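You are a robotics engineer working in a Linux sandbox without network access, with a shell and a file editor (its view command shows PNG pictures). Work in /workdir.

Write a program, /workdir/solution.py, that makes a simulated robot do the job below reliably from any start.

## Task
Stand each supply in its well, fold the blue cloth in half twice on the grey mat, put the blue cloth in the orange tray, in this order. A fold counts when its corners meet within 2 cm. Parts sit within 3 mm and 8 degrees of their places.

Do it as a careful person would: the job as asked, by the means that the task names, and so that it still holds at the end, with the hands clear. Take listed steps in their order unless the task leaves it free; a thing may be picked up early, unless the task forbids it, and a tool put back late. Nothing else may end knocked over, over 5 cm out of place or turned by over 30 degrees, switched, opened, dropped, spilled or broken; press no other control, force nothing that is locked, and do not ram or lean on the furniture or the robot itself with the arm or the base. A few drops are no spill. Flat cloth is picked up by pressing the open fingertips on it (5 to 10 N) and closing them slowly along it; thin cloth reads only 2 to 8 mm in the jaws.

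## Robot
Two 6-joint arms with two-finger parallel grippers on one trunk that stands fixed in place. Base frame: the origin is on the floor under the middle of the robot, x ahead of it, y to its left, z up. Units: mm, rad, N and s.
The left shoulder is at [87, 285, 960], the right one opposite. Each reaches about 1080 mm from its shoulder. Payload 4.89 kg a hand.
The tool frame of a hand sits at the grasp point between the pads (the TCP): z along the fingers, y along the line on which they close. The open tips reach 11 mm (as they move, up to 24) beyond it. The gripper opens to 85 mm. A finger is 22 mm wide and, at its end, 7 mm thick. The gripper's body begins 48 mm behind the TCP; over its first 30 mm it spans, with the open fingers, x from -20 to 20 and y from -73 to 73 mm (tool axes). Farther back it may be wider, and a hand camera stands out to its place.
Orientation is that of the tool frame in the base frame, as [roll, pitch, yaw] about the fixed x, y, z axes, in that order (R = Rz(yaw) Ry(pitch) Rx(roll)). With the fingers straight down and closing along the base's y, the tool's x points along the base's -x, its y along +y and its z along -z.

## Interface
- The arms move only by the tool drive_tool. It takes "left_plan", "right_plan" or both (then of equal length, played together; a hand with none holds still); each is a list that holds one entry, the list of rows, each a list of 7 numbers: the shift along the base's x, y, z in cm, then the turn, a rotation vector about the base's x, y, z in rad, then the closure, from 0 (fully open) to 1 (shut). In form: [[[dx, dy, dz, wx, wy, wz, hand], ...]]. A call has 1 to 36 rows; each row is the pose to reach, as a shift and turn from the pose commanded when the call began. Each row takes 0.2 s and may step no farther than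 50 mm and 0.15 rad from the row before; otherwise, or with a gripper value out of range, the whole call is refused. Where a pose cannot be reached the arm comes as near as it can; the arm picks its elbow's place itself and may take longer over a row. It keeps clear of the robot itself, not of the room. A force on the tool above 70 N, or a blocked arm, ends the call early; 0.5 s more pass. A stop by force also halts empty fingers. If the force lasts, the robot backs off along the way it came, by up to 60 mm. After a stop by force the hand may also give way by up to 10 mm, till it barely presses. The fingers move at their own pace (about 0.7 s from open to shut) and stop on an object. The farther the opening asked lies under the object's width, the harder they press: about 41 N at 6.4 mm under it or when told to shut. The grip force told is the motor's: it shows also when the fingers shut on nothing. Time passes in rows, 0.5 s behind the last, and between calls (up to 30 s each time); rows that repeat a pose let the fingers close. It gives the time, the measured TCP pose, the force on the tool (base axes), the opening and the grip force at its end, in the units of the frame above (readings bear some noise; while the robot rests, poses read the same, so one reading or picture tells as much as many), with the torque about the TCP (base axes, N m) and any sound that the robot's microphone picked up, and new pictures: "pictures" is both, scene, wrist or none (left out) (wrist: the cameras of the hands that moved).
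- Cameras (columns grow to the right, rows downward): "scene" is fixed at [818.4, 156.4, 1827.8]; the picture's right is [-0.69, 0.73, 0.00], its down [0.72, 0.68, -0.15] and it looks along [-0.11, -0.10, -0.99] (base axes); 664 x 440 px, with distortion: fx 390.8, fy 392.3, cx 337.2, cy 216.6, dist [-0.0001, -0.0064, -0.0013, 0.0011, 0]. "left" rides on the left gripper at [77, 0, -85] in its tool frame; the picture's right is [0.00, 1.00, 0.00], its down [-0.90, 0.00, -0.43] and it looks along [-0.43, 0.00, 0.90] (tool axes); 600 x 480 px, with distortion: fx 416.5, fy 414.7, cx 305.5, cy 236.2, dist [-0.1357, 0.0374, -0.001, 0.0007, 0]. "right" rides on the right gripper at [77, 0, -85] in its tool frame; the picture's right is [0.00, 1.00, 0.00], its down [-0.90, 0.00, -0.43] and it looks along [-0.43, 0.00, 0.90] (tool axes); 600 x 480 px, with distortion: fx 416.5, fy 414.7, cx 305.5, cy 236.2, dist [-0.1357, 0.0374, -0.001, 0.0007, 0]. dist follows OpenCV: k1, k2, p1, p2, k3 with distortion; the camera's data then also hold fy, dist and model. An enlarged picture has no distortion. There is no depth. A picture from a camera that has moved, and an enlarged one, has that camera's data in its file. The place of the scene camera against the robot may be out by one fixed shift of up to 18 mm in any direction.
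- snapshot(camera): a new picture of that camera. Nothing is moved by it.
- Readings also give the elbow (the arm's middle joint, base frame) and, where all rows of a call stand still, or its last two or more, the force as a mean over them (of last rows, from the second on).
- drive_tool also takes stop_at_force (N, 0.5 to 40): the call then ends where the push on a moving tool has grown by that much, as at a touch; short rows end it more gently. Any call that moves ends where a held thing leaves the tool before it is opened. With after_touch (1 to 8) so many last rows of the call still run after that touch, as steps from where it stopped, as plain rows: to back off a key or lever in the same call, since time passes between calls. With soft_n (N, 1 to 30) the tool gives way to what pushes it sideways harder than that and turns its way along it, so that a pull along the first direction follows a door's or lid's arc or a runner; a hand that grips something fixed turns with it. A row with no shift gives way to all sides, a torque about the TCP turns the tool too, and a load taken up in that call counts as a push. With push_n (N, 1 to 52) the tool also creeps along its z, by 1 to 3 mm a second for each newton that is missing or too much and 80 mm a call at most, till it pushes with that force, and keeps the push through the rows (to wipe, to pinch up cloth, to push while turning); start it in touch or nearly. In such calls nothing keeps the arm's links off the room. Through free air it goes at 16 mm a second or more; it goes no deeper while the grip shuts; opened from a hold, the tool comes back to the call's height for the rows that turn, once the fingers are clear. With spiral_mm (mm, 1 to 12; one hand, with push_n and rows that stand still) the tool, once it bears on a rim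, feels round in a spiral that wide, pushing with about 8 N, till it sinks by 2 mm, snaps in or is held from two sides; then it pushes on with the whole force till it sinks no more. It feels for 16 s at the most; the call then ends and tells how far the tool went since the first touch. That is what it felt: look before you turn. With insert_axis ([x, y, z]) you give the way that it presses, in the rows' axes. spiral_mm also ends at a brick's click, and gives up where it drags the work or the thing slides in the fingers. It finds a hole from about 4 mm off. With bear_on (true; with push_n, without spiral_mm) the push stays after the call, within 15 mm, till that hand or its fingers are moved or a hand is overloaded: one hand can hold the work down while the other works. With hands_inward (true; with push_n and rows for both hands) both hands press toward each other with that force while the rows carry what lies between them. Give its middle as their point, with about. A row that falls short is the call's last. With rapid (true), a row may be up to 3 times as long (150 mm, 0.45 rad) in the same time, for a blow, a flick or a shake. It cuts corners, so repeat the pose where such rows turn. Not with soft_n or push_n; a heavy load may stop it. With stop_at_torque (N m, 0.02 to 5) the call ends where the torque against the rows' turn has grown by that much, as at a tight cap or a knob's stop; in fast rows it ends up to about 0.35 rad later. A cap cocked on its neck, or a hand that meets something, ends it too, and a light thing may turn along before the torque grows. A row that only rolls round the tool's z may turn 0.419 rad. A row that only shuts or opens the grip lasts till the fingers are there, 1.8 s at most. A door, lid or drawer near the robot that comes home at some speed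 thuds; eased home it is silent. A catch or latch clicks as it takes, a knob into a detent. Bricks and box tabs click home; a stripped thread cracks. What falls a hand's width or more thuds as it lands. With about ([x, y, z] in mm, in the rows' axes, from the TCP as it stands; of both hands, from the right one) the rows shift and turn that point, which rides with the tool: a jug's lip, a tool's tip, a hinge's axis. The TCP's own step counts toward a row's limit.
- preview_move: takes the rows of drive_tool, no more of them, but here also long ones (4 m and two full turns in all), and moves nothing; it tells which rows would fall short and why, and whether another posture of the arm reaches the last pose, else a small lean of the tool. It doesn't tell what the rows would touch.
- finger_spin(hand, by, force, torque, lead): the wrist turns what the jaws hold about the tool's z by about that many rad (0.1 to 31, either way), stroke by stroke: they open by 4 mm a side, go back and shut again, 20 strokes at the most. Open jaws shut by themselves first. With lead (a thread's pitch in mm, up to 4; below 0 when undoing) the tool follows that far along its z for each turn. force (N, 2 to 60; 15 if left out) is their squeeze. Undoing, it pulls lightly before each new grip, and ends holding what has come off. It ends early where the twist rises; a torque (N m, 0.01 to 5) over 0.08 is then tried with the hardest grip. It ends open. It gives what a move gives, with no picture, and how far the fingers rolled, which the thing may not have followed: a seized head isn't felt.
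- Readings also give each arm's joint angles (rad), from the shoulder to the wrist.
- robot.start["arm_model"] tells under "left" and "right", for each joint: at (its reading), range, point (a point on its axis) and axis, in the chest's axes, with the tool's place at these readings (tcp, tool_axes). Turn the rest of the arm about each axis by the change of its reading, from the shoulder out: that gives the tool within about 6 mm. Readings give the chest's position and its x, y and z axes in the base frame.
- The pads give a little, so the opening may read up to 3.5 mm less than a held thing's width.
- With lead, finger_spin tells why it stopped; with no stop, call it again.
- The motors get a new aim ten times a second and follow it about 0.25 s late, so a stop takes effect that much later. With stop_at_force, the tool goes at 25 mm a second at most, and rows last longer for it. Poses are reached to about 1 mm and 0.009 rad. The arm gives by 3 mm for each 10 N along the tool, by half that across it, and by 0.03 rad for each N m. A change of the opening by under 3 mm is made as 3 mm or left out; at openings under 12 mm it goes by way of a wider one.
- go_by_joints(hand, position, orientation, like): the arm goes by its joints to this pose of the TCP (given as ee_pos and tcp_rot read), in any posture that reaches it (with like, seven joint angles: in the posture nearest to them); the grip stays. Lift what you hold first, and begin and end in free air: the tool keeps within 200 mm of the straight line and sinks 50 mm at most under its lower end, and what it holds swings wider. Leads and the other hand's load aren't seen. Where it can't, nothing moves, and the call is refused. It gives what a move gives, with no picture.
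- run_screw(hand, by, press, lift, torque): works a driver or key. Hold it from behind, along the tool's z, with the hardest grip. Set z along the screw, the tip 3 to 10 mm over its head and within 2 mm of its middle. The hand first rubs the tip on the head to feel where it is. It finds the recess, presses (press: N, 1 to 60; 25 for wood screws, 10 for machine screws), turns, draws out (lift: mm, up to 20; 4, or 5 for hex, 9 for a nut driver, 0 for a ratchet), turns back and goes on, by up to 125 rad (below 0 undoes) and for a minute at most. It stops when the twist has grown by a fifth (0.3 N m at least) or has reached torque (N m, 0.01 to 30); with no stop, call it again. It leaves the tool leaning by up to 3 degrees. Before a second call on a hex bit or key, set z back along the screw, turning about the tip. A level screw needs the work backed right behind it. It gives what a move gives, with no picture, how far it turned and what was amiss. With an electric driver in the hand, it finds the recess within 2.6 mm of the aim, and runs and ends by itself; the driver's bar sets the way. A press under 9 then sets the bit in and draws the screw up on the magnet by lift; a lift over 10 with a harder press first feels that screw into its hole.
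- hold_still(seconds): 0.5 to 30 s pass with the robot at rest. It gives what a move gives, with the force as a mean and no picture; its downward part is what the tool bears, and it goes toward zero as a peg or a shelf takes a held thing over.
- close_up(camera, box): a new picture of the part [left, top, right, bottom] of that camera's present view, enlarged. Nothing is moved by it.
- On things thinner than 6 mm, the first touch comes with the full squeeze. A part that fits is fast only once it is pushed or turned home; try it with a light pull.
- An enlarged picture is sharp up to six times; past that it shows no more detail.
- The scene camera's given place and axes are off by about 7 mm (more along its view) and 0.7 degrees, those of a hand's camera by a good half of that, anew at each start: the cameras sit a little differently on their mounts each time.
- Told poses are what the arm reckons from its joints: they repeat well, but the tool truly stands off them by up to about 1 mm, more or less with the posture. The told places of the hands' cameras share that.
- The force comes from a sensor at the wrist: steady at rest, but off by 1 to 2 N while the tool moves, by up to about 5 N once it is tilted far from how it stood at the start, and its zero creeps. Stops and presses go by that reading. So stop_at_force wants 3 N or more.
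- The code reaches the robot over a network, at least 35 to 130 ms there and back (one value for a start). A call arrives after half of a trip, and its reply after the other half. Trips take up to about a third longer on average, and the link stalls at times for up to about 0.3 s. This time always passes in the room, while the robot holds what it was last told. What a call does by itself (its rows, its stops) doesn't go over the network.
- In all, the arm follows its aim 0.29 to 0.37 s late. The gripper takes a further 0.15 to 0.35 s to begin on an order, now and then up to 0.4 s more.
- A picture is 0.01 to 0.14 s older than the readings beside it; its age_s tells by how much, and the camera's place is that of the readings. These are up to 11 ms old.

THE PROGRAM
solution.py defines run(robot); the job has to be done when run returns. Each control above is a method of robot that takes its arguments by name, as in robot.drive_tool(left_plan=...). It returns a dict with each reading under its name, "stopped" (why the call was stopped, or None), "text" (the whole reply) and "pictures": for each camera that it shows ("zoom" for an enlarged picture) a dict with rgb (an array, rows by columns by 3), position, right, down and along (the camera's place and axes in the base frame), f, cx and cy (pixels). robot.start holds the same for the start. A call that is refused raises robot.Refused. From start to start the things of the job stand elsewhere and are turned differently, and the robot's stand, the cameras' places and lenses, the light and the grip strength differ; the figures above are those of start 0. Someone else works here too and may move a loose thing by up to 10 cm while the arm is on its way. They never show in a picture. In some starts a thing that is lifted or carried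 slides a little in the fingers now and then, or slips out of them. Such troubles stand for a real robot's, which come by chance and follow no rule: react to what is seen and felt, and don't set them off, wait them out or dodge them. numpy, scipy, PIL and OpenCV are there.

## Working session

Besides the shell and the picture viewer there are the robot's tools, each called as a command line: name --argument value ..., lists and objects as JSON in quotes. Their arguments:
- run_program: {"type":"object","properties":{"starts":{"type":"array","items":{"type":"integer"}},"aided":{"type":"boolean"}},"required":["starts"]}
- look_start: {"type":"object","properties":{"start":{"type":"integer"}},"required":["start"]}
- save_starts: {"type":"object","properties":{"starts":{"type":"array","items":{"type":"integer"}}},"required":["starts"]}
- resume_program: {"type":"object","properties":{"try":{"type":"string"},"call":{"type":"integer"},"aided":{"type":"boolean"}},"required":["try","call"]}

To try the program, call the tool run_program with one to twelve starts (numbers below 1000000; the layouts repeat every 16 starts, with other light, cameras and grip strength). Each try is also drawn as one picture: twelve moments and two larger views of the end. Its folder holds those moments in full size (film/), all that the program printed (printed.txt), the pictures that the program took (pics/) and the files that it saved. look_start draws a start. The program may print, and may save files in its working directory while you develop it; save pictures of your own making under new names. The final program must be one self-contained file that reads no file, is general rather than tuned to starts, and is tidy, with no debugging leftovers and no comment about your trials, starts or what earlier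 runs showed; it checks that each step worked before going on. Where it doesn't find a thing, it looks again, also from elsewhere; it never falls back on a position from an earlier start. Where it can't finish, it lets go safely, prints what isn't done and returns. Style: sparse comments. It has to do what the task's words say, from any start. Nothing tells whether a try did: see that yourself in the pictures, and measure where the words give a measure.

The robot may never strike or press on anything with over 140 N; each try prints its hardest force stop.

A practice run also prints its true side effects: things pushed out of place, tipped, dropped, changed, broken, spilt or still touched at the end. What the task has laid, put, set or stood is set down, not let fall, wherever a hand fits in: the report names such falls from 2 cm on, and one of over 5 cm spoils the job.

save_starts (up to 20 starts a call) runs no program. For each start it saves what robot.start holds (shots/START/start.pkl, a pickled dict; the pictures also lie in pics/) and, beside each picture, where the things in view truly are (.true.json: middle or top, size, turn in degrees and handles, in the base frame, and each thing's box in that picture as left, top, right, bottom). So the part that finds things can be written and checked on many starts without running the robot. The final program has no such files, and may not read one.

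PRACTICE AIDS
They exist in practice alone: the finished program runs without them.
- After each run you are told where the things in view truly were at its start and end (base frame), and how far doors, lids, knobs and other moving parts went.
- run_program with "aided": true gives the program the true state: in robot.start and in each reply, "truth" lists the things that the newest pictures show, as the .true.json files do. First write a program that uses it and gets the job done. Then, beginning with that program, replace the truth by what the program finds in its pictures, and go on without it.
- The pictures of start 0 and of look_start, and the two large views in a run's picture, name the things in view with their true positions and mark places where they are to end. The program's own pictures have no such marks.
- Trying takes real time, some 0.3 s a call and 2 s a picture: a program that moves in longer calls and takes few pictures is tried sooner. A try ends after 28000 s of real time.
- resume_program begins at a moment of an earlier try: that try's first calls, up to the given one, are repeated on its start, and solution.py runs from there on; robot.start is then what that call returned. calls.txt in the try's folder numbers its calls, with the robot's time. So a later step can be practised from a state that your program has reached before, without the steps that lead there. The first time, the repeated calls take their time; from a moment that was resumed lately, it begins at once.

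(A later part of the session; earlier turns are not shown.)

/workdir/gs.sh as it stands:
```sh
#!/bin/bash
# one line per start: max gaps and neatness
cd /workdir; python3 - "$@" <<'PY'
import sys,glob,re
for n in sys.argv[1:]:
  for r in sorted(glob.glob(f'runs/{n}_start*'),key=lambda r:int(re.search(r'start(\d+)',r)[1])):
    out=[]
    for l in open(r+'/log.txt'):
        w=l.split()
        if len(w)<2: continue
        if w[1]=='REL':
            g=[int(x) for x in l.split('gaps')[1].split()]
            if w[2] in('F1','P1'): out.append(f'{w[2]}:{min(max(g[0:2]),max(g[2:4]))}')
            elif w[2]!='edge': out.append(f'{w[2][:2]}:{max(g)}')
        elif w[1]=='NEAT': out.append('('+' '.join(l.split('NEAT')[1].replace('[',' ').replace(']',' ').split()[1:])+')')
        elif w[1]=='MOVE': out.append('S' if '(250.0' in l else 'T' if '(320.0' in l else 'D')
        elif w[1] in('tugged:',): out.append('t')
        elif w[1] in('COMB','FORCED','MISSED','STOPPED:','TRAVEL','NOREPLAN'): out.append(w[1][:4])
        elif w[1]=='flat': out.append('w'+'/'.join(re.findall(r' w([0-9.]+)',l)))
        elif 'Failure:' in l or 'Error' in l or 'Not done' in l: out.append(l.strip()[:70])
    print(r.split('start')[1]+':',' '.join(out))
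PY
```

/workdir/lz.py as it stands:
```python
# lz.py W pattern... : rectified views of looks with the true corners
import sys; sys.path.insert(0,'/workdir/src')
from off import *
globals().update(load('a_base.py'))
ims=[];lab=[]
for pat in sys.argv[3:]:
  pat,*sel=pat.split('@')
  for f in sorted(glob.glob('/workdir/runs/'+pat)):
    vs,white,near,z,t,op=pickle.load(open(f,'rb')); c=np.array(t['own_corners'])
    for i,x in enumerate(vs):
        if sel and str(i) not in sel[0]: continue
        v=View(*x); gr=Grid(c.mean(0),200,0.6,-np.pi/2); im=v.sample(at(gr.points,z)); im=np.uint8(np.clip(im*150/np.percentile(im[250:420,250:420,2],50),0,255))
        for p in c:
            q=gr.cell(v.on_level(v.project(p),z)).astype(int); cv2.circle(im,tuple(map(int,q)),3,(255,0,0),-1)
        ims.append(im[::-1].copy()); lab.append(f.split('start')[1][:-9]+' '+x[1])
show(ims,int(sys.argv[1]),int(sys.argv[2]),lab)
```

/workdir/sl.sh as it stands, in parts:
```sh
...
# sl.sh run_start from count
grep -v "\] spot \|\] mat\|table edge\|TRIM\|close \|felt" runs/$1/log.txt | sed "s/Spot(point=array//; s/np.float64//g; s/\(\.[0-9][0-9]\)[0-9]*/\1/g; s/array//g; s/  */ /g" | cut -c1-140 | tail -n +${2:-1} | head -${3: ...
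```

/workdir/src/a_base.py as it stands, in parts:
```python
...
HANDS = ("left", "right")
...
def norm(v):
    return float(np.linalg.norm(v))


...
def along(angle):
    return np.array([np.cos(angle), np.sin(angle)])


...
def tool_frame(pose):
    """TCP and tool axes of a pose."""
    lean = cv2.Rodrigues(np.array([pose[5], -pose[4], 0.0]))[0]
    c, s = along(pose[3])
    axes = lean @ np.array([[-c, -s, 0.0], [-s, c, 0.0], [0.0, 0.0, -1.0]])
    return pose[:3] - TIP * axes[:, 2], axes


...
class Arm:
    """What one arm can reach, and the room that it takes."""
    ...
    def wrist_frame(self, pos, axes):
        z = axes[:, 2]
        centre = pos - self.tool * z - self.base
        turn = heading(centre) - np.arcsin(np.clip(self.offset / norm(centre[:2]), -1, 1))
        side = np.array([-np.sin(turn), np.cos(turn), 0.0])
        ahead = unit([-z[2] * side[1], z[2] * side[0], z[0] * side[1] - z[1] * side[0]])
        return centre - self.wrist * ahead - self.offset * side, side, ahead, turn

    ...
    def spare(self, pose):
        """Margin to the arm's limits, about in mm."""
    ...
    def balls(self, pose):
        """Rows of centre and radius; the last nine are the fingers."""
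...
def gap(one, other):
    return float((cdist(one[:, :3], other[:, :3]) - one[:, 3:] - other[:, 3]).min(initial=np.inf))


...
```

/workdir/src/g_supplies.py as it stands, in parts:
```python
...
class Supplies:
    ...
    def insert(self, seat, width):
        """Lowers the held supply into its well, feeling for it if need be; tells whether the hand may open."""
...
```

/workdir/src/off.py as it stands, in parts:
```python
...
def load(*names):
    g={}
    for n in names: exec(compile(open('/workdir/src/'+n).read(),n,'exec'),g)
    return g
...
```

run_program --starts '[80,100,148,72,73,74,76,77,78,85,86,91]' --aided true

```text
start 80: the program ran to its end; ended at 682 s after 338 calls; force stops 0; side effects: none; picture: runs/048_start80/film.png
truly, at the start (base frame, mm): glue stick middle [796.0, 233.0, 784.0], turned -140.0 degrees; small alcohol bottle middle [713.0, 355.0, 792.0], turned -173.0 degrees; grease pot middle [834.0, 333.0, 768.0], turned -11.0 degrees; dust brush middle [747.0, 413.0, 779.0], turned -75.0 degrees; scouring block middle [739.0, 298.0, 770.0], turned -80.0 degrees; blue cloth middle [824.0, -6.0, 763.0], its own corners [[841.0, 119.0, 757.0], [834.0, 20.0, 743.0], [895.0, -69.0, 765.0], [726.0, 4.0, 743.0]], 31% lying open; grey mat top [865.0, 0.0, 742.0], turned -90.0 degrees; care tray top [850.0, -320.0, 744.0], turned -90.0 degrees; orange tray middle [850.0, -320.0, 751.0], turned -90.0 degrees
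truly, at the end (base frame, mm): glue stick middle [910.0, 434.0, 792.0], turned -140.0 degrees; small alcohol bottle middle [909.0, 386.0, 800.0], turned -173.0 degrees; grease pot middle [910.0, 334.0, 776.0], turned -11.0 degrees; dust brush middle [909.0, 287.0, 787.0], turned -150.0 degrees; scouring block middle [908.0, 241.0, 778.0], turned -90.0 degrees; blue cloth middle [845.0, -316.0, 748.0], its own corners [[789.0, -250.0, 745.0], [790.0, -255.0, 748.0], [789.0, -253.0, 750.0], [788.0, -260.0, 756.0]], 27% lying open; grey mat top [865.0, 0.0, 742.0], turned -90.0 degrees; care tray top [850.0, -320.0, 744.0], turned -90.0 degrees

start 100: the program ran to its end; ended at 370 s after 171 calls; force stops 0; side effects: care cloth on the floor; picture: runs/048_start100/film.png
truly, at the start (base frame, mm): glue stick middle [947.0, -231.0, 784.0], turned -8.0 degrees; small alcohol bottle middle [741.0, -318.0, 792.0], turned -26.0 degrees; grease pot middle [693.0, -275.0, 768.0], turned 82.0 degrees; dust brush middle [826.0, -261.0, 779.0], turned -168.0 degrees; scouring block middle [874.0, -82.0, 770.0], turned -144.0 degrees; blue cloth middle [601.0, -594.0, 759.0], its own corners [[692.0, -513.0, 743.0], [635.0, -599.0, 743.0], [606.0, -702.0, 746.0], [533.0, -524.0, 743.0]], 33% lying open; grey mat top [576.0, -576.0, 742.0], turned -135.0 degrees; care tray top [339.0, -792.0, 744.0], turned -135.0 degrees
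truly, at the end (base frame, mm): glue stick middle [914.0, -300.0, 792.0], turned -114.0 degrees; small alcohol bottle middle [881.0, -334.0, 800.0], turned -26.0 degrees; grease pot middle [844.0, -370.0, 776.0], turned 112.0 degrees; dust brush middle [812.0, -404.0, 787.0], turned -168.0 degrees; scouring block middle [779.0, -436.0, 778.0], turned -136.0 degrees; blue cloth middle [474.0, -343.0, 12.0], its own corners [[611.0, -328.0, 2.0], [473.0, -450.0, 1.0], [321.0, -287.0, 4.0], [423.0, -401.0, 1.0]], 41% lying open; grey mat top [576.0, -576.0, 742.0], turned -135.0 degrees; care tray top [339.0, -792.0, 744.0], turned -135.0 degrees

start 148: the program ran to its end; ended at 1673 s after 754 calls; force stops 0; side effects: none; picture: runs/048_start148/film.png
truly, at the start (base frame, mm): glue stick middle [947.0, -231.0, 784.0], turned -8.0 degrees; small alcohol bottle middle [741.0, -318.0, 792.0], turned -26.0 degrees; grease pot middle [693.0, -275.0, 768.0], turned 82.0 degrees; dust brush middle [826.0, -261.0, 779.0], turned -168.0 degrees; scouring block middle [874.0, -82.0, 770.0], turned -144.0 degrees; blue cloth middle [601.0, -594.0, 759.0], its own corners [[692.0, -513.0, 743.0], [635.0, -599.0, 743.0], [606.0, -702.0, 746.0], [533.0, -524.0, 743.0]], 33% lying open; grey mat top [576.0, -576.0, 742.0], turned -135.0 degrees; care tray top [339.0, -792.0, 744.0], turned -135.0 degrees; orange tray middle [339.0, -792.0, 751.0], turned -135.0 degrees
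truly, at the end (base frame, mm): glue stick middle [915.0, -300.0, 792.0], turned -113.0 degrees; small alcohol bottle middle [881.0, -333.0, 800.0], turned -23.0 degrees; grease pot middle [845.0, -370.0, 776.0], turned 112.0 degrees; dust brush middle [811.0, -403.0, 787.0], turned -169.0 degrees; scouring block middle [779.0, -436.0, 778.0], turned -135.0 degrees; blue cloth middle [516.0, -413.0, 747.0], its own corners [[470.0, -345.0, 739.0], [483.0, -337.0, 744.0], [469.0, -339.0, 749.0], [475.0, -342.0, 738.0]], 27% lying open; grey mat top [576.0, -576.0, 742.0], turned -135.0 degrees; care tray top [339.0, -792.0, 744.0], turned -135.0 degrees

start 72: the program ran to its end; ended at 775 s after 392 calls; force stops 0; side effects: none; picture: runs/048_start72/film.png
truly, at the start (base frame, mm): glue stick middle [632.0, 152.0, 784.0], turned -168.0 degrees; small alcohol bottle middle [697.0, 156.0, 792.0], turned -67.0 degrees; grease pot middle [731.0, 68.0, 768.0], turned 19.0 degrees; dust brush middle [758.0, 304.0, 779.0], turned -116.0 degrees; scouring block middle [786.0, 423.0, 770.0], turned -149.0 degrees; blue cloth middle [814.0, -185.0, 757.0], its own corners [[901.0, -93.0, 744.0], [842.0, -170.0, 743.0], [870.0, -285.0, 743.0], [705.0, -166.0, 743.0]], 36% lying open; grey mat top [815.0, -150.0, 742.0], turned -90.0 degrees; care tray top [800.0, -470.0, 744.0], turned -90.0 degrees; orange tray middle [800.0, -470.0, 751.0], turned -90.0 degrees
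truly, at the end (base frame, mm): glue stick middle [860.0, 284.0, 792.0], turned 132.0 degrees; small alcohol bottle middle [859.0, 238.0, 800.0], turned -63.0 degrees; grease pot middle [860.0, 184.0, 776.0], turned -26.0 degrees; dust brush middle [859.0, 137.0, 787.0], turned -172.0 degrees; scouring block middle [859.0, 92.0, 778.0], turned -91.0 degrees; blue cloth middle [793.0, -472.0, 748.0], its own corners [[734.0, -534.0, 747.0], [735.0, -532.0, 745.0], [734.0, -527.0, 753.0], [737.0, -535.0, 749.0]], 27% lying open; grey mat top [815.0, -150.0, 742.0], turned -90.0 degrees; care tray top [800.0, -470.0, 744.0], turned -90.0 degrees; orange tray middle [800.0, -470.0, 751.0], turned -90.0 degrees

start 73: the program ran to its end; ended at 706 s after 333 calls; force stops 0; side effects: none; picture: runs/048_start73/film.png
truly, at the start (base frame, mm): glue stick middle [741.0, 253.0, 784.0], turned -86.0 degrees; small alcohol bottle middle [781.0, 408.0, 792.0], turned -90.0 degrees; grease pot middle [768.0, 178.0, 768.0], turned -150.0 degrees; dust brush middle [743.0, 302.0, 779.0], turned -102.0 degrees; scouring block middle [701.0, 208.0, 770.0], turned 96.0 degrees; blue cloth middle [823.0, -65.0, 762.0], its own corners [[818.0, 45.0, 744.0], [847.0, -39.0, 743.0], [904.0, -114.0, 743.0], [732.0, -85.0, 743.0]], 30% lying open; grey mat top [865.0, -50.0, 742.0], turned -90.0 degrees; care tray top [850.0, -370.0, 744.0], turned -90.0 degrees
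truly, at the end (base frame, mm): glue stick middle [910.0, 385.0, 792.0], turned -26.0 degrees; small alcohol bottle middle [910.0, 336.0, 800.0], turned -90.0 degrees; grease pot middle [909.0, 284.0, 776.0], turned 150.0 degrees; dust brush middle [909.0, 237.0, 787.0], turned -43.0 degrees; scouring block middle [908.0, 191.0, 778.0], turned 90.0 degrees; blue cloth middle [848.0, -374.0, 748.0], its own corners [[788.0, -438.0, 747.0], [786.0, -438.0, 745.0], [789.0, -427.0, 754.0], [793.0, -435.0, 748.0]], 27% lying open; grey mat top [865.0, -50.0, 742.0], turned -90.0 degrees; care tray top [850.0, -370.0, 744.0], turned -90.0 degrees

start 74: the program ran to its end; ended at 578 s after 312 calls; force stops 0; side effects: none; picture: runs/048_start74/film.png
truly, at the start (base frame, mm): glue stick middle [764.0, 356.0, 784.0], turned 42.0 degrees; small alcohol bottle middle [638.0, 215.0, 792.0], turned 168.0 degrees; grease pot middle [759.0, 126.0, 768.0], turned -16.0 degrees; dust brush middle [695.0, 297.0, 779.0], turned -116.0 degrees; scouring block middle [721.0, 222.0, 770.0], turned -77.0 degrees; blue cloth middle [815.0, -89.0, 758.0], its own corners [[831.0, 24.0, 743.0], [843.0, -72.0, 743.0], [884.0, -160.0, 743.0], [717.0, -87.0, 743.0]], 33% lying open; grey mat top [815.0, -100.0, 742.0], turned -90.0 degrees; care tray top [800.0, -420.0, 744.0], turned -90.0 degrees; orange tray middle [800.0, -420.0, 751.0], turned -90.0 degrees
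truly, at the end (base frame, mm): glue stick middle [860.0, 334.0, 792.0], turned 42.0 degrees; small alcohol bottle middle [859.0, 286.0, 800.0], turned 138.0 degrees; grease pot middle [860.0, 234.0, 776.0], turned -16.0 degrees; dust brush middle [860.0, 188.0, 787.0], turned 169.0 degrees; scouring block middle [860.0, 142.0, 778.0], turned -90.0 degrees; blue cloth middle [799.0, -425.0, 748.0], its own corners [[735.0, -488.0, 745.0], [746.0, -480.0, 753.0], [742.0, -486.0, 750.0], [738.0, -488.0, 747.0]], 27% lying open; grey mat top [815.0, -100.0, 742.0], turned -90.0 degrees; care tray top [800.0, -420.0, 744.0], turned -90.0 degrees; orange tray middle [800.0, -420.0, 751.0], turned -90.0 degrees

start 76: the program ran to its end; ended at 625 s after 308 calls; force stops 0; side effects: none; picture: runs/048_start76/film.png
truly, at the start (base frame, mm): glue stick middle [800.0, 135.0, 784.0], turned 30.0 degrees; small alcohol bottle middle [643.0, 396.0, 792.0], turned 21.0 degrees; grease pot middle [646.0, 139.0, 768.0], turned 72.0 degrees; dust brush middle [682.0, 239.0, 779.0], turned -82.0 degrees; scouring block middle [676.0, 301.0, 770.0], turned 171.0 degrees; blue cloth middle [771.0, -165.0, 759.0], its own corners [[789.0, -45.0, 744.0], [797.0, -149.0, 743.0], [852.0, -239.0, 743.0], [670.0, -167.0, 743.0]], 34% lying open; grey mat top [815.0, -150.0, 742.0], turned -90.0 degrees; care tray top [800.0, -470.0, 744.0], turned -90.0 degrees; orange tray middle [800.0, -470.0, 751.0], turned -90.0 degrees
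truly, at the end (base frame, mm): glue stick middle [860.0, 284.0, 792.0], turned 30.0 degrees; small alcohol bottle middle [859.0, 236.0, 800.0], turned 97.0 degrees; grease pot middle [860.0, 184.0, 776.0], turned 70.0 degrees; dust brush middle [859.0, 137.0, 787.0], turned -82.0 degrees; scouring block middle [859.0, 91.0, 778.0], turned 90.0 degrees; blue cloth middle [795.0, -464.0, 748.0], its own corners [[737.0, -399.0, 747.0], [740.0, -405.0, 748.0], [736.0, -406.0, 752.0], [735.0, -399.0, 745.0]], 27% lying open; grey mat top [815.0, -150.0, 742.0], turned -90.0 degrees; care tray top [800.0, -470.0, 744.0], turned -90.0 degrees; orange tray middle [800.0, -470.0, 751.0], turned -90.0 degrees

start 77: the program ran to its end; ended at 573 s after 285 calls; force stops 0; side effects: none; picture: runs/048_start77/film.png
truly, at the start (base frame, mm): glue stick middle [658.0, 247.0, 784.0], turned 48.0 degrees; small alcohol bottle middle [732.0, 240.0, 792.0], turned -35.0 degrees; grease pot middle [691.0, 316.0, 768.0], turned 31.0 degrees; dust brush middle [778.0, 444.0, 779.0], turned -91.0 degrees; scouring block middle [663.0, 375.0, 770.0], turned 71.0 degrees; blue cloth middle [823.0, -48.0, 759.0], its own corners [[791.0, 59.0, 744.0], [824.0, -27.0, 743.0], [923.0, -108.0, 743.0], [728.0, -76.0, 743.0]], 33% lying open; grey mat top [815.0, 0.0, 742.0], turned -90.0 degrees; care tray top [800.0, -320.0, 744.0], turned -90.0 degrees; orange tray middle [800.0, -320.0, 751.0], turned -90.0 degrees
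truly, at the end (base frame, mm): glue stick middle [858.0, 434.0, 792.0], turned 3.0 degrees; small alcohol bottle middle [860.0, 386.0, 800.0], turned -35.0 degrees; grease pot middle [859.0, 334.0, 776.0], turned 16.0 degrees; dust brush middle [860.0, 287.0, 787.0], turned -91.0 degrees; scouring block middle [860.0, 241.0, 778.0], turned 89.0 degrees; blue cloth middle [799.0, -313.0, 748.0], its own corners [[742.0, -261.0, 753.0], [748.0, -247.0, 745.0], [740.0, -249.0, 749.0], [739.0, -256.0, 752.0]], 27% lying open; grey mat top [815.0, 0.0, 742.0], turned -90.0 degrees; care tray top [800.0, -320.0, 744.0], turned -90.0 degrees

start 78: the program ran to its end; ended at 868 s after 389 calls; force stops 0; side effects: none; picture: runs/048_start78/film.png
truly, at the start (base frame, mm): glue stick middle [708.0, 268.0, 784.0], turned 149.0 degrees; small alcohol bottle middle [743.0, 350.0, 792.0], turned 128.0 degrees; grease pot middle [633.0, 201.0, 768.0], turned 135.0 degrees; dust brush middle [754.0, 402.0, 779.0], turned -92.0 degrees; scouring block middle [638.0, 325.0, 770.0], turned -11.0 degrees; blue cloth middle [827.0, 24.0, 760.0], its own corners [[838.0, 137.0, 744.0], [839.0, 51.0, 743.0], [913.0, -40.0, 743.0], [756.0, -18.0, 743.0]], 33% lying open; grey mat top [815.0, 0.0, 742.0], turned -90.0 degrees; care tray top [800.0, -320.0, 744.0], turned -90.0 degrees; orange tray middle [800.0, -320.0, 751.0], turned -90.0 degrees
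truly, at the end (base frame, mm): glue stick middle [859.0, 434.0, 792.0], turned 164.0 degrees; small alcohol bottle middle [858.0, 386.0, 800.0], turned 113.0 degrees; grease pot middle [859.0, 334.0, 776.0], turned 136.0 degrees; dust brush middle [860.0, 288.0, 787.0], turned -153.0 degrees; scouring block middle [858.0, 241.0, 778.0], turned -90.0 degrees; blue cloth middle [797.0, -313.0, 749.0], its own corners [[734.0, -251.0, 749.0], [743.0, -256.0, 761.0], [739.0, -256.0, 757.0], [735.0, -255.0, 750.0]], 27% lying open; grey mat top [815.0, 0.0, 742.0], turned -90.0 degrees; care tray top [800.0, -320.0, 744.0], turned -90.0 degrees

start 85: the program ran to its end; ended at 779 s after 380 calls; force stops 0; side effects: none; picture: runs/048_start85/film.png
truly, at the start (base frame, mm): glue stick middle [771.0, 306.0, 784.0], turned 52.0 degrees; small alcohol bottle middle [735.0, 197.0, 793.0], turned -2.0 degrees; grease pot middle [708.0, 483.0, 768.0], turned -30.0 degrees; dust brush middle [827.0, 461.0, 779.0], turned -52.0 degrees; scouring block middle [696.0, 377.0, 770.0], turned 158.0 degrees; blue cloth middle [908.0, -4.0, 760.0], its own corners [[872.0, 100.0, 743.0], [911.0, 12.0, 743.0], [1003.0, -34.0, 743.0], [819.0, -42.0, 743.0]], 31% lying open; grey mat top [865.0, 0.0, 742.0], turned -90.0 degrees; care tray top [850.0, -320.0, 744.0], turned -90.0 degrees
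truly, at the end (base frame, mm): glue stick middle [910.0, 435.0, 792.0], turned 52.0 degrees; small alcohol bottle middle [909.0, 386.0, 800.0], turned -10.0 degrees; grease pot middle [910.0, 334.0, 776.0], turned -30.0 degrees; dust brush middle [910.0, 288.0, 787.0], turned -127.0 degrees; scouring block middle [909.0, 241.0, 778.0], turned 90.0 degrees; blue cloth middle [844.0, -315.0, 748.0], its own corners [[788.0, -248.0, 747.0], [791.0, -254.0, 749.0], [787.0, -261.0, 753.0], [787.0, -248.0, 745.0]], 27% lying open; grey mat top [865.0, 0.0, 742.0], turned -90.0 degrees; care tray top [850.0, -320.0, 744.0], turned -90.0 degrees

start 86: the program ran to its end; ended at 692 s after 339 calls; force stops 0; side effects: none; picture: runs/048_start86/film.png
truly, at the start (base frame, mm): glue stick middle [797.0, 190.0, 784.0], turned -104.0 degrees; small alcohol bottle middle [690.0, 417.0, 792.0], turned -92.0 degrees; grease pot middle [694.0, 339.0, 768.0], turned -96.0 degrees; dust brush middle [646.0, 245.0, 779.0], turned -93.0 degrees; scouring block middle [785.0, 288.0, 770.0], turned -160.0 degrees; blue cloth middle [774.0, -30.0, 761.0], its own corners [[764.0, 78.0, 743.0], [785.0, -15.0, 743.0], [860.0, -85.0, 743.0], [682.0, -43.0, 743.0]], 30% lying open; grey mat top [815.0, -50.0, 742.0], turned -90.0 degrees; care tray top [800.0, -370.0, 744.0], turned -90.0 degrees
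truly, at the end (base frame, mm): glue stick middle [858.0, 385.0, 792.0], turned -148.0 degrees; small alcohol bottle middle [860.0, 336.0, 800.0], turned -91.0 degrees; grease pot middle [858.0, 284.0, 776.0], turned -175.0 degrees; dust brush middle [859.0, 238.0, 787.0], turned -95.0 degrees; scouring block middle [860.0, 192.0, 778.0], turned -90.0 degrees; blue cloth middle [791.0, -361.0, 748.0], its own corners [[734.0, -294.0, 748.0], [740.0, -300.0, 749.0], [737.0, -303.0, 754.0], [735.0, -291.0, 745.0]], 27% lying open; grey mat top [815.0, -50.0, 742.0], turned -90.0 degrees; care tray top [800.0, -370.0, 744.0], turned -90.0 degrees; orange tray middle [800.0, -370.0, 751.0], turned -90.0 degrees

start 91: the program ran to its end; ended at 601 s after 309 calls; force stops 0; side effects: none; picture: runs/048_start91/film.png
truly, at the start (base frame, mm): glue stick middle [798.0, 350.0, 784.0], turned 110.0 degrees; small alcohol bottle middle [763.0, 197.0, 792.0], turned 157.0 degrees; grease pot middle [651.0, 201.0, 768.0], turned 49.0 degrees; dust brush middle [636.0, 254.0, 779.0], turned -105.0 degrees; scouring block middle [670.0, 357.0, 770.0], turned 136.0 degrees; blue cloth middle [866.0, -179.0, 760.0], its own corners [[856.0, -70.0, 752.0], [832.0, -152.0, 743.0], [940.0, -272.0, 753.0], [782.0, -162.0, 743.0]], 34% lying open; grey mat top [815.0, -150.0, 742.0], turned -90.0 degrees; care tray top [800.0, -470.0, 744.0], turned -90.0 degrees
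truly, at the end (base frame, mm): glue stick middle [859.0, 285.0, 792.0], turned 35.0 degrees; small alcohol bottle middle [859.0, 236.0, 800.0], turned 157.0 degrees; grease pot middle [860.0, 184.0, 776.0], turned -11.0 degrees; dust brush middle [860.0, 138.0, 787.0], turned -90.0 degrees; scouring block middle [859.0, 91.0, 778.0], turned 90.0 degrees; blue cloth middle [795.0, -467.0, 748.0], its own corners [[730.0, -409.0, 747.0], [731.0, -409.0, 745.0], [742.0, -403.0, 753.0], [731.0, -409.0, 748.0]], 28% lying open; grey mat top [815.0, -150.0, 742.0], turned -90.0 degrees; care tray top [800.0, -470.0, 744.0], turned -90.0 degrees; orange tray middle [800.0, -470.0, 751.0], turned -90.0 degrees
```

```bash
cd /workdir; ./gs.sh 048; python3 fr.py 048; grep -v "\] spot \|\] mat\|table edge\|TRIM\|close \|felt\|plan.*inf" runs/048_start100/log.txt | sed -n '/SEEN/,$p' | sed 's/array//g; s/np.float64//g; s/  */ /g' | cut -c1-230 | tail -25
```

```text
72: S COMB w1.5/1.5 F1:13 P1:11 (12.1 5.2 0.97) w2.5/2.5 F2:13 P2:11 (9. 5.8 0.97) w4.0 F2:10 P2:9 (5.1 4.1 0.97)
73: S S COMB COMB w1.7/1.7 F1:29 P1:22 (12.2 3.3 0.97) w2.3/2.3 F2:11 P2:10 (6.6 4. 0.97) w4.9 F2:17 P2:15 (6. 4.3 0.96)
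74: S t t w1.5/1.5 F1:7 P1:7 (10.3 3.7 0.98) w2.5/2.5 F2:12 P2:12 (8.7 2.1 0.96) w5.1 F2:16 P2:16 (6.6 2.3 0.97)
76: S t COMB w1.4/2.2 F1:9 P1:8 (11.1 4.9 0.97) w2.5/2.5 F2:9 P2:9 (7.1 4.1 0.97) w4.3 F2:10 P2:10 (5.1 2.7 0.97)
77: S t w2.3/2.0 F1:18 P1:18 (17.9 5.1 0.95) w2.3/2.3 F2:20 P2:20 (8. 5. 0.96) w5.1 F2:18 P2:17 (6.5 3.2 0.96)
78: S S S S t COMB COMB w1.7/2.1 F1:9 P1:10 (10. 4.4 0.96) w3.1/2.3 F2:14 P2:14 (7.8 2.3 0.97) w5.2 F2:15 P2:16 (6. 3. 0.97)
80: S t COMB t w2.0/1.6 F1:13 P1:9 (12. 5. 0.98) w2.3/2.3 F2:14 P2:12 (6.6 5.7 0.96) w5.5 F2:17 P2:15 (4.2 2.2 0.97)
85: S t t t w2.0/2.0 F1:11 P1:11 (12. 7.3 0.96) w2.5/2.8 F2:14 P2:13 (9.7 4.3 0.95) w4.5 F2:17 P2:15 (5.4 4.6 0.96)
86: S t COMB t w2.0/1.7 F1:9 P1:8 (10. 3. 0.97) w2.9/2.9 F2:13 P2:12 (7.8 1.8 0.96) w4.3 F2:17 P2:15 (7.1 5. 0.95)
91: S t t t w2.1/2.1 F1:6 P1:7 (13.7 6. 0.96) w2.3/2.3 F2:15 P2:15 (10.4 5.4 0.95) w4.8 F2:15 P2:15 (6.4 2.1 0.97)
100: S STOP Not done: folding the cloth twice, putting the cloth in the tray (the 
148: S S t w1.6/2.1 F1:8 P1:8 (10.2 4.6 0.96) w2.9 F2:9 P2:8 (5.8 5.4 0.98) TRAV w75.1 MISS F2:9 P2:9 (5.6 5. 0.98) TRAV w75.1 MISS F2:9 P2:9 (5.7 5.1 0.98) TRAV w75.1 MISS S S S t S t t w1.6/1.6 F1:22 P1:18 (11.7 7.1 0.94) w2.9 F2:19 P2:17 (9.6 9.2 0.93) TRAV w75.1 MISS F2:16 P2:16 (8.4 8. 0.94) TRAV w75.1 MISS F2:16 P2:16 (8.5 7.6 0.95) Not done: putting the cloth in the tray (the cloth would not come to l
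run start fold hand leanF leanA bite res lat dragF dragA over side
F 1 usual 20
 med [-0.3  0.  12.5  4.7  0.4  1.   0.  -1.   1. ] 
 sd  [1.6 1.4 2.9 5.4 2.4 1.9 0.8 6.2 2.6]
F 1 turned 4
[[ 48 148   1   0   8  -3  15  11   4 -31  -1   6   2]
 [ 48 148   1   1  -5  -7   8   6  -1 -34  -3   2   4]
 [ 48 148   1   0   8  -2   7   8   3 -31  -1 -18   4]
 [ 48 148   1   1  -5  -7  11   4   0 -34  -4   6   7]]
 med [  1.4  -4.8   9.3   6.9   1.7 -32.5  -2.1   3.9   3.5] 
 sd  [6.7 2.2 3.1 2.7 2.  1.4 1.2 9.8 1.8]
F 2 usual 10
 med [-0.3 -0.1  8.9  9.   0.5  0.5  0.  -2.2  0.2] 
 sd  [1.4 3.3 1.7 2.9 1.6 2.2 1.4 2.8 3.6]
F 2 turned 2
[[ 48 148   2   0  -6  -2  12   7   1   1   0   1   0]
 [ 48 148   2   0  -6  -2  13   8  -2   1  -1   5  -3]]
 med [-6.3 -2.2 12.3  7.6 -0.4  1.1 -0.4  3.2 -1.4] 
 sd  [0.  0.1 0.3 0.1 1.6 0.  0.7 2.1 1.8]
[507] SEEN k17 [ 589. -583.] [221. 157.] 0.29 692 -513 743|635 -599 743|606 -702 746|533 -524 743 open 0.33 gaps 103 192 159 107 208 127
[507] corners (([ 532., -523., 744.]), -1.03, (2.24)) (([ 606., -705., 746.]), 2.41, (1.08)) (([ 691., -513., 742.]), -1.9, (0.74)) (([ 592., -704., 760.]), 2.14, (0.74))
[519] plan (250.0, 250.0) 1.2 [('right', ([ 585.07, -512.97, 744.8 , -1.17, -0.03, 0.08])), ('left', ([ 576.83, -383.58, 747.5 , -0.87, 0.23, -0.28]))] [('left', ([ 554.3 , -357.48, 754.5 , -1.57, -0. , -0.36])), ('right', ([ 688.
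[519] shove 0.0 1 ((([ 543.944, -460.352]), (3.0)),)
[578|268.9] slid: R(543.5 -460.8 735.7;0.40 0.00 -0.00) F(0.2 -0.3 3.7) w70.7 ('416 -457 741|512 -422 754|621 -364 743|589 -552 743', 0.36, 791.0)
[596] SEEN k18 [ 557. -433.] [224. 179.] 0.33 416 -458 741|513 -418 743|621 -364 743|588 -553 743 open 0.36 gaps 105 192 197 121 226 154
[596] corners (([ 416., -458., 742.]), 0.45, (2.24)) (([ 587., -554., 744.]), 1.71, (2.22)) (([ 620., -365., 743.]), -1.42, (1.99)) (([ 666., -468., 769.]), 2.33, (0.53)) (([ 578., -397., 783.]), -0.36, (0.14))
[600] plan (250.0, 250.0) 1.44 [('right', ([ 557.76, -397.37, 743.9 , 1.59, 0. , 0. ])), ('left', ([ 437.28, -499.52, 750.2 , -0.29, 0.6 , -0.18]))] [('left', ([ 529.53, -382.2 , 757.2 , -1.57, -0. , -0.63])), ('right', ([ 663.74,
[600] shove 0.0 1 ((([ 501.474, -502.734]), (-2.0)),)
[655|294.9] slid: R(501.2 -502.4 738.3;-3.13 0.00 0.00) F(0.2 1.1 3.6) w70.7 ('478 -367 741|556 -461 743|574 -595 743|396 -516 743', 0.38, 771.0)
[672] SEEN k19 [ 480. -500.] [262. 168.] 0.36 478 -366 741|556 -462 743|575 -596 743|396 -516 743 open 0.39 gaps 124 196 171 135 250 169
[672] corners (([ 395., -516., 744.]), -0.04, (2.26)) (([ 574., -597., 744.]), 2.99, (2.15)) (([ 477., -367., 742.]), -0.77, (1.18)) (([ 561., -445., 748.]), -3.13, (0.54))
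[676] plan (250.0, 250.0) 1.21 [('right', ([ 591.63, -524.43, 744.8 , -1.18, 0.03, -0.08])), ('left', ([ 610.27, -388.54, 748.4 , 1.84, 0.12, -0.43]))] [('left', ([ 554.3 , -357.48, 755.4 , 1.57, -0. , -0.45])), ('right', ([ 688.5
[676] shove 0.0 1 ((([ 543.944, -460.352]), (2.0)),)
[720|320.8] slid: R(544.1 -460.7 735.1;0.39 -0.01 -0.00) F(-0.6 0.4 4.7) w70.7 ('396 -421 719|508 -403 743|652 -400 743|595 -551 743', 0.38, 776.0)
[738] SEEN k20 [ 542. -432.] [237. 173.] 0.36 396 -421 718|508 -403 743|651 -400 743|592 -555 743 open 0.38 gaps 116 166 239 143 257 174
[738] corners (([ 591., -556., 744.]), 1.85, (2.18)) (([ 650., -400., 743.]), -2.03, (2.06)) (([ 671., -463., 757.]), 2.6, (0.68)) (([ 659., -448., 776.]), 2.93, (0.35)) (([ 605., -425., 782.]), -1.09, (0.26))
[738] plan (250.0, 250.0) 1.91 [('right', ([ 579.81, -517.41, 747.5 , -1.29, -0.1 , 0.35])), ('left', ([ 623.07, -460.12, 750.2 , -1.09, 0.29, -0.56]))] [('left', ([ 554.3 , -357.48, 757.2 , -1.57, -0. , -0.63])), ('right', ([ 688
[738] MOVE 0.57 (250.0, 250.0) [([ 584., -533.]), ([ 616., -446.])]
[812|343.6] pinch: R(579.9 -516.6 747.2;-1.29 -0.09 0.34) F(-0.8 1.1 8.4) w2.6 L(625.8 -465.0 751.0;-1.09 0.30 -0.57) F(-0.8 -1.3 11.2) w4.5 ('405 -425 733|519 -402 743|656 -422 743|598 -556 746', 0.33, 772.0)
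[820|344.6] lifted: R(579.4 -515.6 757.0;-1.29 -0.10 0.34) F(-0.1 0.4 0.4) w1.9 L(625.2 -464.7 757.0;-1.09 0.29 -0.56) F(-1.0 -1.1 0.0) w3.8 ('405 -426 734|519 -402 743|659 -422 743|588 -557 745', 0.33, 773.0)
[856|350.5] STOPPED: R(464.9 -648.0 1006.9;-0.01 -0.36 -0.01) F(-0.3 0.5 0.1) w0.0 L(398.3 -579.7 1005.6;-1.57 0.14 -0.80) F(-0.6 0.0 0.3) w3.5 stopped in row 28 (right hand): the held thing left the tool; the commanded pose is no
[862|351.8] up: R(464.9 -647.5 1010.7;-0.00 -0.37 0.00) F(-0.6 0.9 0.6) w0.0 L(398.3 -580.4 1013.0;-1.57 0.14 -0.81) F(-0.8 -1.1 0.7) w3.5 ('336 -572 776|400 -575 800|429 -613 943|343 -618 917', 0.16, 1022.0)
[890|358.1] down: R(688.4 -491.3 754.9;-0.00 -0.36 0.00) F(-1.3 0.1 0.7) w0.0 L(553.9 -357.5 757.1;-1.57 -0.00 -0.63) F(-1.8 -1.1 0.8) w3.5 ('462 -338 562|468 -375 601|545 -443 757|459 -322 716', 0.2, 763.0)
Not done: folding the cloth twice, putting the cloth in the tray (the cloth was not found).
```

```bash
cd /workdir && grep -n "TRAVEL" runs/048_start148/log.txt | head -2 | cut -c1-60; n=$(grep -n "TRAVEL" runs/048_start148/log.txt | head -1 | cut -d: -f1); sed -n "$((n-5)),$((n+7))p" runs/048_start148/log.txt | sed 's/array//g; s/np.float64//g; s/  */ /g' | cut -c1-420; for r in 046_start84 046_start116 046_start132; do grep "at edge" runs/$r/log.txt | tail -1 | cut -c1-100; done; grep -h "TT:\|TRAVEL" runs/044_start4/log.txt | head -2 | sed 's/array//g; s/np.float64//g; s/  */ /g' | cut -c1-420
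```

```text
200:[1506] TRAVEL TROUBLE {'left': array([ 490.1,  420. , 10
218:[1639] TRAVEL TROUBLE {'left': array([ 490.1,  420. , 10
[1458] shove 0.0 1 ((([ 487.956, -445.594]), 2.133842269184081),)
[1488|711.6] slid: R(489.0 -445.5 737.6;2.10 0.00 -0.00) F(1.0 -0.7 5.9) w70.7 ('445 -369 739|443 -371 740|442 -366 740|445 -373 746', 0.27, 757.0)
[1493] REL edge -0 2 -4|1 -2 -3|-4 1 -2|3 -2 3 0.27 gaps 4 9 9 5 4 7
[1497] TRIM [-0.637 0.3 -1.277 0.003 0.005 -0.001]
[1501] SEEN k37 [ 489. -445.] [130. 129.] 0.26 445 -368 739|443 -371 740|442 -366 741|445 -373 746 open 0.27 gaps 4 9 9 5 4 7
[1506] TRAVEL TROUBLE {'left': ([ 490.1, 420. , 1039.9, 0. , 0. , 0. ]), 'right': ([ 431.467, -350.209, 744.516, -0.038, -0.189, -1.44 ])}
[1506|724.7] TT: L(484.2 293.2 1038.5;-0.16 0.04 -0.06) F(-0.1 -0.4 0.5) w75.1 R(426.4 -410.4 808.8;0.05 -0.10 -1.12) F(0.5 -2.9 -1.2) w75.1 right hand out of reach, approached as far as the arm can: row 16 (row 16: the arm would meet the robot's body; short by 23.0 mm and 0.087 rad) ('445 -368 739|443 -371 740|442 -366 741|445 -373 746', 0.27, 758.0)
[1510|730.5] flat pinch: R(441.2 -373.4 745.1;-0.03 -0.18 -1.44) F(0.3 -3.5 -2.4) w75.1 right hand out of reach, approached as far as the arm can: row 3 (row 3: the arm would meet the robot's body; short by 7.0 mm and 0.0 rad) ('445 -368 739|443 -371 740|442 -366 741|445 -373 746', 0.27, 758.0)
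[1510] MISSED
[1513] shove 0.0 1 ((([ 544.483, -502.203]), 0.0),)
[1535|747.4] slid: R(544.0 -501.9 737.6;2.11 -0.00 0.01) F(-0.6 0.8 5.2) w70.7 ('499 -425 744|497 -427 745|496 -422 746|499 -429 750', 0.27, 757.0)
[1548] SEEN k38 [ 544. -501.] [129. 129.] 0.26 499 -425 744|497 -427 745|496 -422 746|499 -429 750 open 0.27 gaps 3 9 7 5 5 6
[1549] REL F2 0 1 1|0 -1 2|-4 1 3|3 -1 7 0.27 gaps 3 9 7 5 5 6
[1685|758.4] at edge: R(503.2 -376.8 745.7;-2.47 0.49 -0.86) F(-0.1 0.0 -1.2) w75.2 ('476 -348 744|4
[1374|562.6] at edge: R(470.2 -410.1 745.0;-2.48 0.49 -0.86) F(-2.2 2.4 1.7) w75.1 ('440 -381 749|43
[2070|988.5] at edge: R(471.3 -411.9 745.4;-2.47 0.49 -0.86) F(-0.6 0.4 -1.0) w74.9 ('434 -378 747|4
[780] TRAVEL TROUBLE {'left': ([ 490.1, 420. , 1040.2, 0. , 0. , 0. ]), 'right': ([ 462.795, -318.235, 744.615, -0.037, -0.188, -1.44 ])}
[780|423.6] TT: L(483.8 293.7 1038.8;-0.16 0.03 -0.06) F(0.0 0.7 0.1) w75.2 R(450.6 -387.2 797.9;0.09 -0.08 -1.13) F(-1.2 0.0 0.7) w75.2 right hand out of reach, approached as far as the arm can: row 16 (row 16: the arm would meet the robot's body; short by 14.0 mm and 0.052 rad) ('474 -345 741|488 -340 734|485 -339 742|493 -337 743', 0.28, 772.0)
```

```bash
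cd /workdir && grep -l "robot's body" runs/*/log.txt | paste -s; cat > /tmp/bd.py <<'EOF'
import sys,glob,re,pickle; sys.path.insert(0,'/workdir/src'); from off import *; globals().update(load('a_base.py','b_plan.py'))
np.set_printoptions(precision=2,suppress=True,linewidth=200)
st=pickle.load(open('shots/0/start.pkl','rb')); A={h[0].upper():Arm(st,h) for h in HANDS}
a=A['R']; print(a.__dict__); print(st['arm_model']['right']['range'])
def desc(h,p):
    a=A[h]; pos,axes=tool_frame(p); w,side,ahead,turn=a.wrist_frame(pos,axes); b=a.balls(p)
    bend = (a.fore ** 2 + w @ w - a.upper ** 2) / (2 * a.fore * norm(w))
    pitch = (np.arctan2(w[:2] @ along(turn), w[2]) + np.arccos(np.clip(bend, -1, 1))+ np.arctan2(ahead[2], ahead[:2] @ along(turn)))
    return dict(turn=turn,w=w+a.base,elbow=b[18,:3],ahead=ahead,pitch=pitch,zside=axes[:,2]@side,spare=a.spare(p),self=gap(b[:36],b[45:]))
for f in sorted(glob.glob('runs/0[34]*/log.txt')):
    seen=0
    for l in open(f):
        m=re.search(r"(left|right) hand out of reach[^()]*\(([^)]*body[^)]*)",l)
        if m and seen<2:
            seen+=1; h=m[1][0].upper(); q=re.search(h+r'\(([^)]*)\)',l)
            if not q: continue
            p=np.array([float(v) for v in re.split('[ ;]',q[1])]); print(f[5:-8],h,p,*[f'{k} {np.round(v,2 if k not in("w","elbow") else 0)}' for k,v in desc(h,p).items()])
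EOF
python3 /tmp/bd.py | sed 's/  */ /g' | cut -c1-260
```

```text
runs/044_start4/log.txt	runs/048_start148/log.txt
{'base': array([ 59.83, -420.02, 960.2 ]), 'offset': np.float64(134.3), 'upper': 424.9798979101041, 'fore': 391.9729979747007, 'wrist': np.float64(99.96644000000003), 'pitch_limit': 4.76475, 'tool': np.float64(242.03512999999998)}
[[-2.96706, 2.96706], [-1.65806, 1.95477], [0.0, 0.0], [0.03491, 2.86234], [-1.15192, 4.76475], [-2.96706, 2.96706], [-3.05433, 3.05433]]
044_start4 R [ 450.6 -387.2 797.9 0.09 -0.08 -1.13] turn 0.31 w [ 435. -299. 973.] elbow [ 269. -352. 1324.] ahead [ 0.74 0.24 -0.62] pitch 2.01 zside -0.84 spare 40.12 self 3.99
044_start4 R [ 487.3 -411.5 817.1 0.07 -0.1 -1.15] turn 0.25 w [ 463. -319. 984.] elbow [ 273. -367. 1324.] ahead [ 0.78 0.2 -0.59] pitch 1.98 zside -0.86 spare 27.76 self 3.99
048_start148 R [ 426.4 -410.4 808.8 0.05 -0.1 -1.12] turn 0.27 w [ 407. -322. 983.] elbow [ 247. -367. 1338.] ahead [ 0.77 0.22 -0.6 ] pitch 2.06 zside -0.84 spare 38.42 self 3.99
048_start148 R [ 441.2 -373.4 745.1 -0.03 -0.18 -1.44] turn 0.38 w [ 501. -245. 874.] elbow [ 361. -301. 1236.] ahead [ 0.23 0.09 -0.97] pitch 1.42 zside -0.87 spare 24.8 self 3.99
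```

```bash
cd /workdir && cat >> /tmp/bd.py <<'EOF'
print(A['L'].offset)
from collections import Counter
C=Counter()
for f in sorted(glob.glob('runs/04[0-9]*/log.txt')):
    k=int(re.search(r'start(\d+)',f)[1])
    for l in open(f):
        for h,q in re.findall(r'([LR])\(([^)]*;[^)]*)\)',l):
            p=np.array([float(v) for v in re.split('[ ;]',q)]); d=desc(h,p); z=d['zside']*np.sign(A[h].offset)
            if abs(z)>0.66: C[(k%16==4,h,l.split(']')[1].split(':')[0].strip(),round(round(z*25)/25,2),'reach' in l)]+=1
for k in sorted(C): print(k,C[k])
EOF
python3 /tmp/bd.py | tail -n +7 | sed 's/np.float64//g' | paste -s | cut -c1-2500
```

```text
-134.00384	(False, 'L', 'at edge', -0.68, False) 1	(False, 'L', 'flat pinch', -0.68, False) 3	(False, 'L', 'laid', 0.68, False) 1	(False, 'L', 'lower', -0.8, False) 1	(False, 'L', 'lower', -0.76, False) 1	(False, 'L', 'lower', 0.76, False) 1	(False, 'R', 'at edge', -0.72, False) 3	(False, 'R', 'at edge', -0.68, False) 6	(False, 'R', 'flat pinch', -0.72, False) 4	(False, 'R', 'flat pinch', -0.68, False) 5	(True, 'R', 'TT', -0.88, True) 4	(True, 'R', 'TT', -0.84, True) 7	(True, 'R', 'at edge', -0.88, False) 5	(True, 'R', 'at edge', -0.84, False) 4	(True, 'R', 'at edge', -0.8, False) 9	(True, 'R', 'flat pinch', -0.88, False) 6	(True, 'R', 'flat pinch', -0.88, True) 5	(True, 'R', 'flat pinch', -0.84, False) 7	(True, 'R', 'flat pinch', -0.8, False) 5	(True, 'R', 'gripped lying', -0.68, False) 1	(True, 'R', 'lower', -0.8, False) 1	(True, 'R', 'lower', 0.84, False) 1
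```

```bash
cd /workdir && cat > /tmp/bd2.py <<'EOF'
exec(open('/tmp/bd.py').read().split("for f in sorted")[0])
seen=set()
for f in sorted(glob.glob('runs/04[0-9]*/log.txt')):
    for l in open(f):
        for h,q in re.findall(r'([LR])\(([^)]*;[^)]*)\)',l):
            p=np.array([float(v) for v in re.split('[ ;]',q)]); d=desc(h,p); z=d['zside']*np.sign(A[h].offset)
            key=tuple(np.round(p[3:]*8))
            if z<-0.76 and key not in seen:
                seen.add(key); b=A[h].balls(p); pos,ax=tool_frame(p)
                print(f[5:-8],h,l.split(']')[1].split(':')[0],p.round(2),'z',round(z,2),'ahead',d['ahead'],'x',ax[:,0],'pitch',round(d['pitch'],2),'cam-fore',round(gap(b[54:63],b[18:36])),'palm',round(gap(b[63:72],b[18:36])),'FAIL'*('reach' in l))
EOF
python3 /tmp/bd2.py | tail -n +3 | sed 's/  */ /g'
```

```text
042_start53 L lower [731.9 240.5 760.1 -1.57 0.01 0.97] z -0.77 ahead [ 0.83 -0.32 -0.45] x [-0.01 0.57 0.82] pitch 1.73 cam-fore -15 palm 72 
042_start56 L lower [682.5 149.9 785.7 0.72 0.73 0.64] z -0.78 ahead [ 0.78 -0.45 0.43] x [-0.42 -0.37 -0.83] pitch 3.08 cam-fore 48 palm 37 
042_start68 R lower [ 799.8 -164.2 787.9 -1.39 0.17 -0.95] z -0.8 ahead [ 0.85 0.39 -0.34] x [-0.1 0.56 -0.82] pitch 1.66 cam-fore 11 palm 62 
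044_start4 R at edge [ 378.7 -459. 747.8 0.47 0.09 -1.1 ] z -0.89 ahead [ 0.95 0.19 -0.23] x [-0.91 -0.25 0.34] pitch 3.03 cam-fore -20 palm 42 
044_start4 R at edge [ 471.8 -370.3 744.5 -2.45 0.51 -0.84] z -0.81 ahead [0.9 0.3 0.32] x [ 0.8 0.58 -0.12] pitch 3.6 cam-fore 0 palm 68 
044_start4 R TT [ 450.6 -387.2 797.9 0.09 -0.08 -1.13] z -0.84 ahead [ 0.74 0.24 -0.62] x [-0.99 0. 0.14] pitch 2.01 cam-fore 35 palm 26 FAIL
044_start4 R TT [ 498.7 -445.6 832.1 0.06 -0.1 -1.19] z -0.9 ahead [ 0.82 0.15 -0.55] x [-0.99 0.03 0.13] pitch 2.04 cam-fore 20 palm 18 FAIL
044_start4 R at edge [ 451. -391.6 744.8 -2.54 0.43 -0.88] z -0.82 ahead [0.93 0.27 0.24] x [ 0.85 0.51 -0.12] pitch 3.52 cam-fore -1 palm 64 
046_start116 R at edge [ 405.3 -471.6 745.8 0.49 0.21 -1.01] z -0.86 ahead [0.98 0.12 0.14] x [-0.91 -0.34 0.24] pitch 3.52 cam-fore -29 palm 59 
046_start116 R at edge [ 457.8 -420.3 746.8 0.6 0.33 -0.98] z -0.86 ahead [0.96 0.23 0.15] x [-0.87 -0.44 0.23] pitch 3.38 cam-fore -30 palm 59 
046_start132 R at edge [ 399. -475.7 746.8 0.43 0.03 -1.11] z -0.89 ahead [ 0.97 0.14 -0.22] x [-0.91 -0.2 0.35] pitch 2.98 cam-fore -22 palm 43 
046_start84 R at edge [ 500.3 -378.5 745.5 0.63 0.46 -0.87] z -0.82 ahead [0.92 0.27 0.29] x [-0.84 -0.53 0.12] pitch 3.47 cam-fore -23 palm 66 
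048_start148 R TT [ 426.4 -410.4 808.8 0.05 -0.1 -1.12] z -0.84 ahead [ 0.77 0.22 -0.6 ] x [-0.99 0.03 0.13] pitch 2.06 cam-fore 34 palm 26 FAIL
048_start148 R flat pinch [ 441.2 -373.4 745.1 -0.03 -0.18 -1.44] z -0.87 ahead [ 0.23 0.09 -0.97] x [-0.99 0.11 0.09] pitch 1.42 cam-fore 36 palm 21 FAIL
048_start148 R flat pinch [ 441.8 -373. 744.6 -0.04 -0.19 -1.44] z -0.87 ahead [ 0.22 0.09 -0.97] x [-0.99 0.12 0.09] pitch 1.41 cam-fore 36 palm 21 FAIL
048_start148 R flat pinch [ 382. -455.9 747.8 0.44 0.04 -1.11] z -0.88 ahead [ 0.93 0.19 -0.32] x [-0.91 -0.21 0.35] pitch 2.85 cam-fore -12 palm 39 
```

```bash
cd /workdir && python3 fr.py 048 -v | head -23;  python3 fr.py 048 -v | sed -n '/F 2 usual/,/sd/p'; python3 fo.py 048 | grep "_73\|_77\|_148"; python3 lz.py 3 420 $(for s in 73 77; do k=$(grep -B1 "REL F1" runs/048_start$s/log.txt | grep -o "SEEN k[0-9]*" | head -1 | cut -c7-); printf "048_start$s/k%03d_look* " $k; done)
```

```text
run start fold hand leanF leanA bite res lat dragF dragA over side
F 1 usual 20
[[ 48  72   1   0   0  -2   9   7   0   0   2   4   1]
 [ 48  72   1   1  -3  -2  13  -1   0   1   0   3   2]
 [ 48  73   1   0   3  -2   7  11   0   1   0   0   3]
 [ 48  73   1   1   0  -2  13  -9   3   1   0 -14   4]
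 [ 48  74   1   0   0   0  15   3   0   1  -1  -2   1]
 [ 48  74   1   1  -3   2  12   6  -1   0   1   7  -1]
 [ 48  76   1   0   0  -2   8   4   2  -1  -1  -4  -3]
 [ 48  76   1   1  -3   0  13   5   0   4   1   1  -2]
 [ 48  77   1   0   0   0  15  16  10   8   0   8  -4]
 [ 48  77   1   1   0   2  15  17   1   0   0  18   1]
 [ 48  78   1   0   0   0   8   4   2   0   0  -4  -2]
 [ 48  78   1   1   0   0   9   6   1   2  -1  -2   5]
 [ 48  80   1   0   0  -2  10   5   0   2   1  -2   3]
 [ 48  80   1   1   0   0  13   1   0   1   0  -1   3]
 [ 48  85   1   0   0   0  11   3   0   2  -1  -5   3]
 [ 48  85   1   1   3   0  11   7   2   0   0  -1  -1]
 [ 48  86   1   0   0   0   9   6   0   1  -1  -4  -1]
 [ 48  86   1   1   0   0  13   3   0   0   0   1   2]
 [ 48  91   1   0   0  -2  19  12  -1   1   0   5   3]
 [ 48  91   1   1  -3   0  13   4  -1   1  -1  -3  -3]]
 med [-0.3  0.  12.5  4.7  0.4  1.   0.  -1.   1. ] 
F 2 usual 10
[[48 72  2  1 -3  2 13 11  1  4  1  2 -1]
 [48 73  2  1  0  4  9  8  0  1  0 -4  0]
 [48 74  2  1 -3  2 10  6  1  0  0 -1  4]
 [48 76  2  0  0 -4  8 11  0  0  0 -1  0]
 [48 77  2  0  0 -2  7  7 -2  0  0 -8  8]
 [48 78  2  1  0  2 10  5  1  2 -2 -4 -2]
 [48 80  2  0  0 -4 10 10  0  0  0  0  2]
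 [48 85  2  0  0 -4  9  8  3  0  2 -6  2]
 [48 86  2  0  0 -2  9 11 -1  0  2 -4  0]
 [48 91  2  1 -3  2  9 15  3  7  3  0 -5]]
 med [-0.3 -0.1  8.9  9.   0.5  0.5  0.  -2.2  0.2] 
 sd  [1.4 3.3 1.7 2.9 1.6 2.2 1.4 2.8 3.6]
048_73 hand0 bite [ 7 12] tip@laid -17 lean 0.26 far@laid [1 1] near@laid [-18 -21] z[25 31] far@end [1 1] over [ 0 -14] side [3 4]
048_77 hand0 bite [15 15] tip@laid -14 lean -0.02 far@laid [8 0] near@laid [-14 -13] z[32 36] far@end [8 0] over [ 8 18] side [-4 1]
048_148 hand0 bite [15 12] tip@laid -51 lean 0.81 far@laid [-33 -34] near@laid [-62 -30] z[29 30] far@end [-31 -34] over [6 2] side [2 4]
048_148 hand0 bite [ 7 13] tip@laid -64 lean 0.81 far@laid [-30 -34] near@laid [-68 -33] z[22 32] far@end [-31 -34] over [-18 6] side [4 7]
048_73 hand1 bite [ 7 10] tip@laid -19 lean -0.02 far@laid [1 1] near@laid [-20 -18] z[28 29] far@end [1 1] over [-5 -2] side [-2 2]
048_77 hand0 bite [8 6] tip@laid -21 lean -0.03 far@laid [1 0] near@laid [-22 -20] z[26 23] far@end [1 0] over [-9 -6] side [-1 18]
048_148 hand0 bite [13 11] tip@laid -17 lean -0.63 far@laid [1 1] near@laid [-12 -5] z[32 26] far@end [1 1] over [-0 2] side [-3 4]
048_148 hand0 bite [10 15] tip@laid -14 lean -0.62 far@laid [0 2] near@laid [-6 -4] z[26 32] far@end [0 2] over [-1 12] side [ 6 -12]
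```

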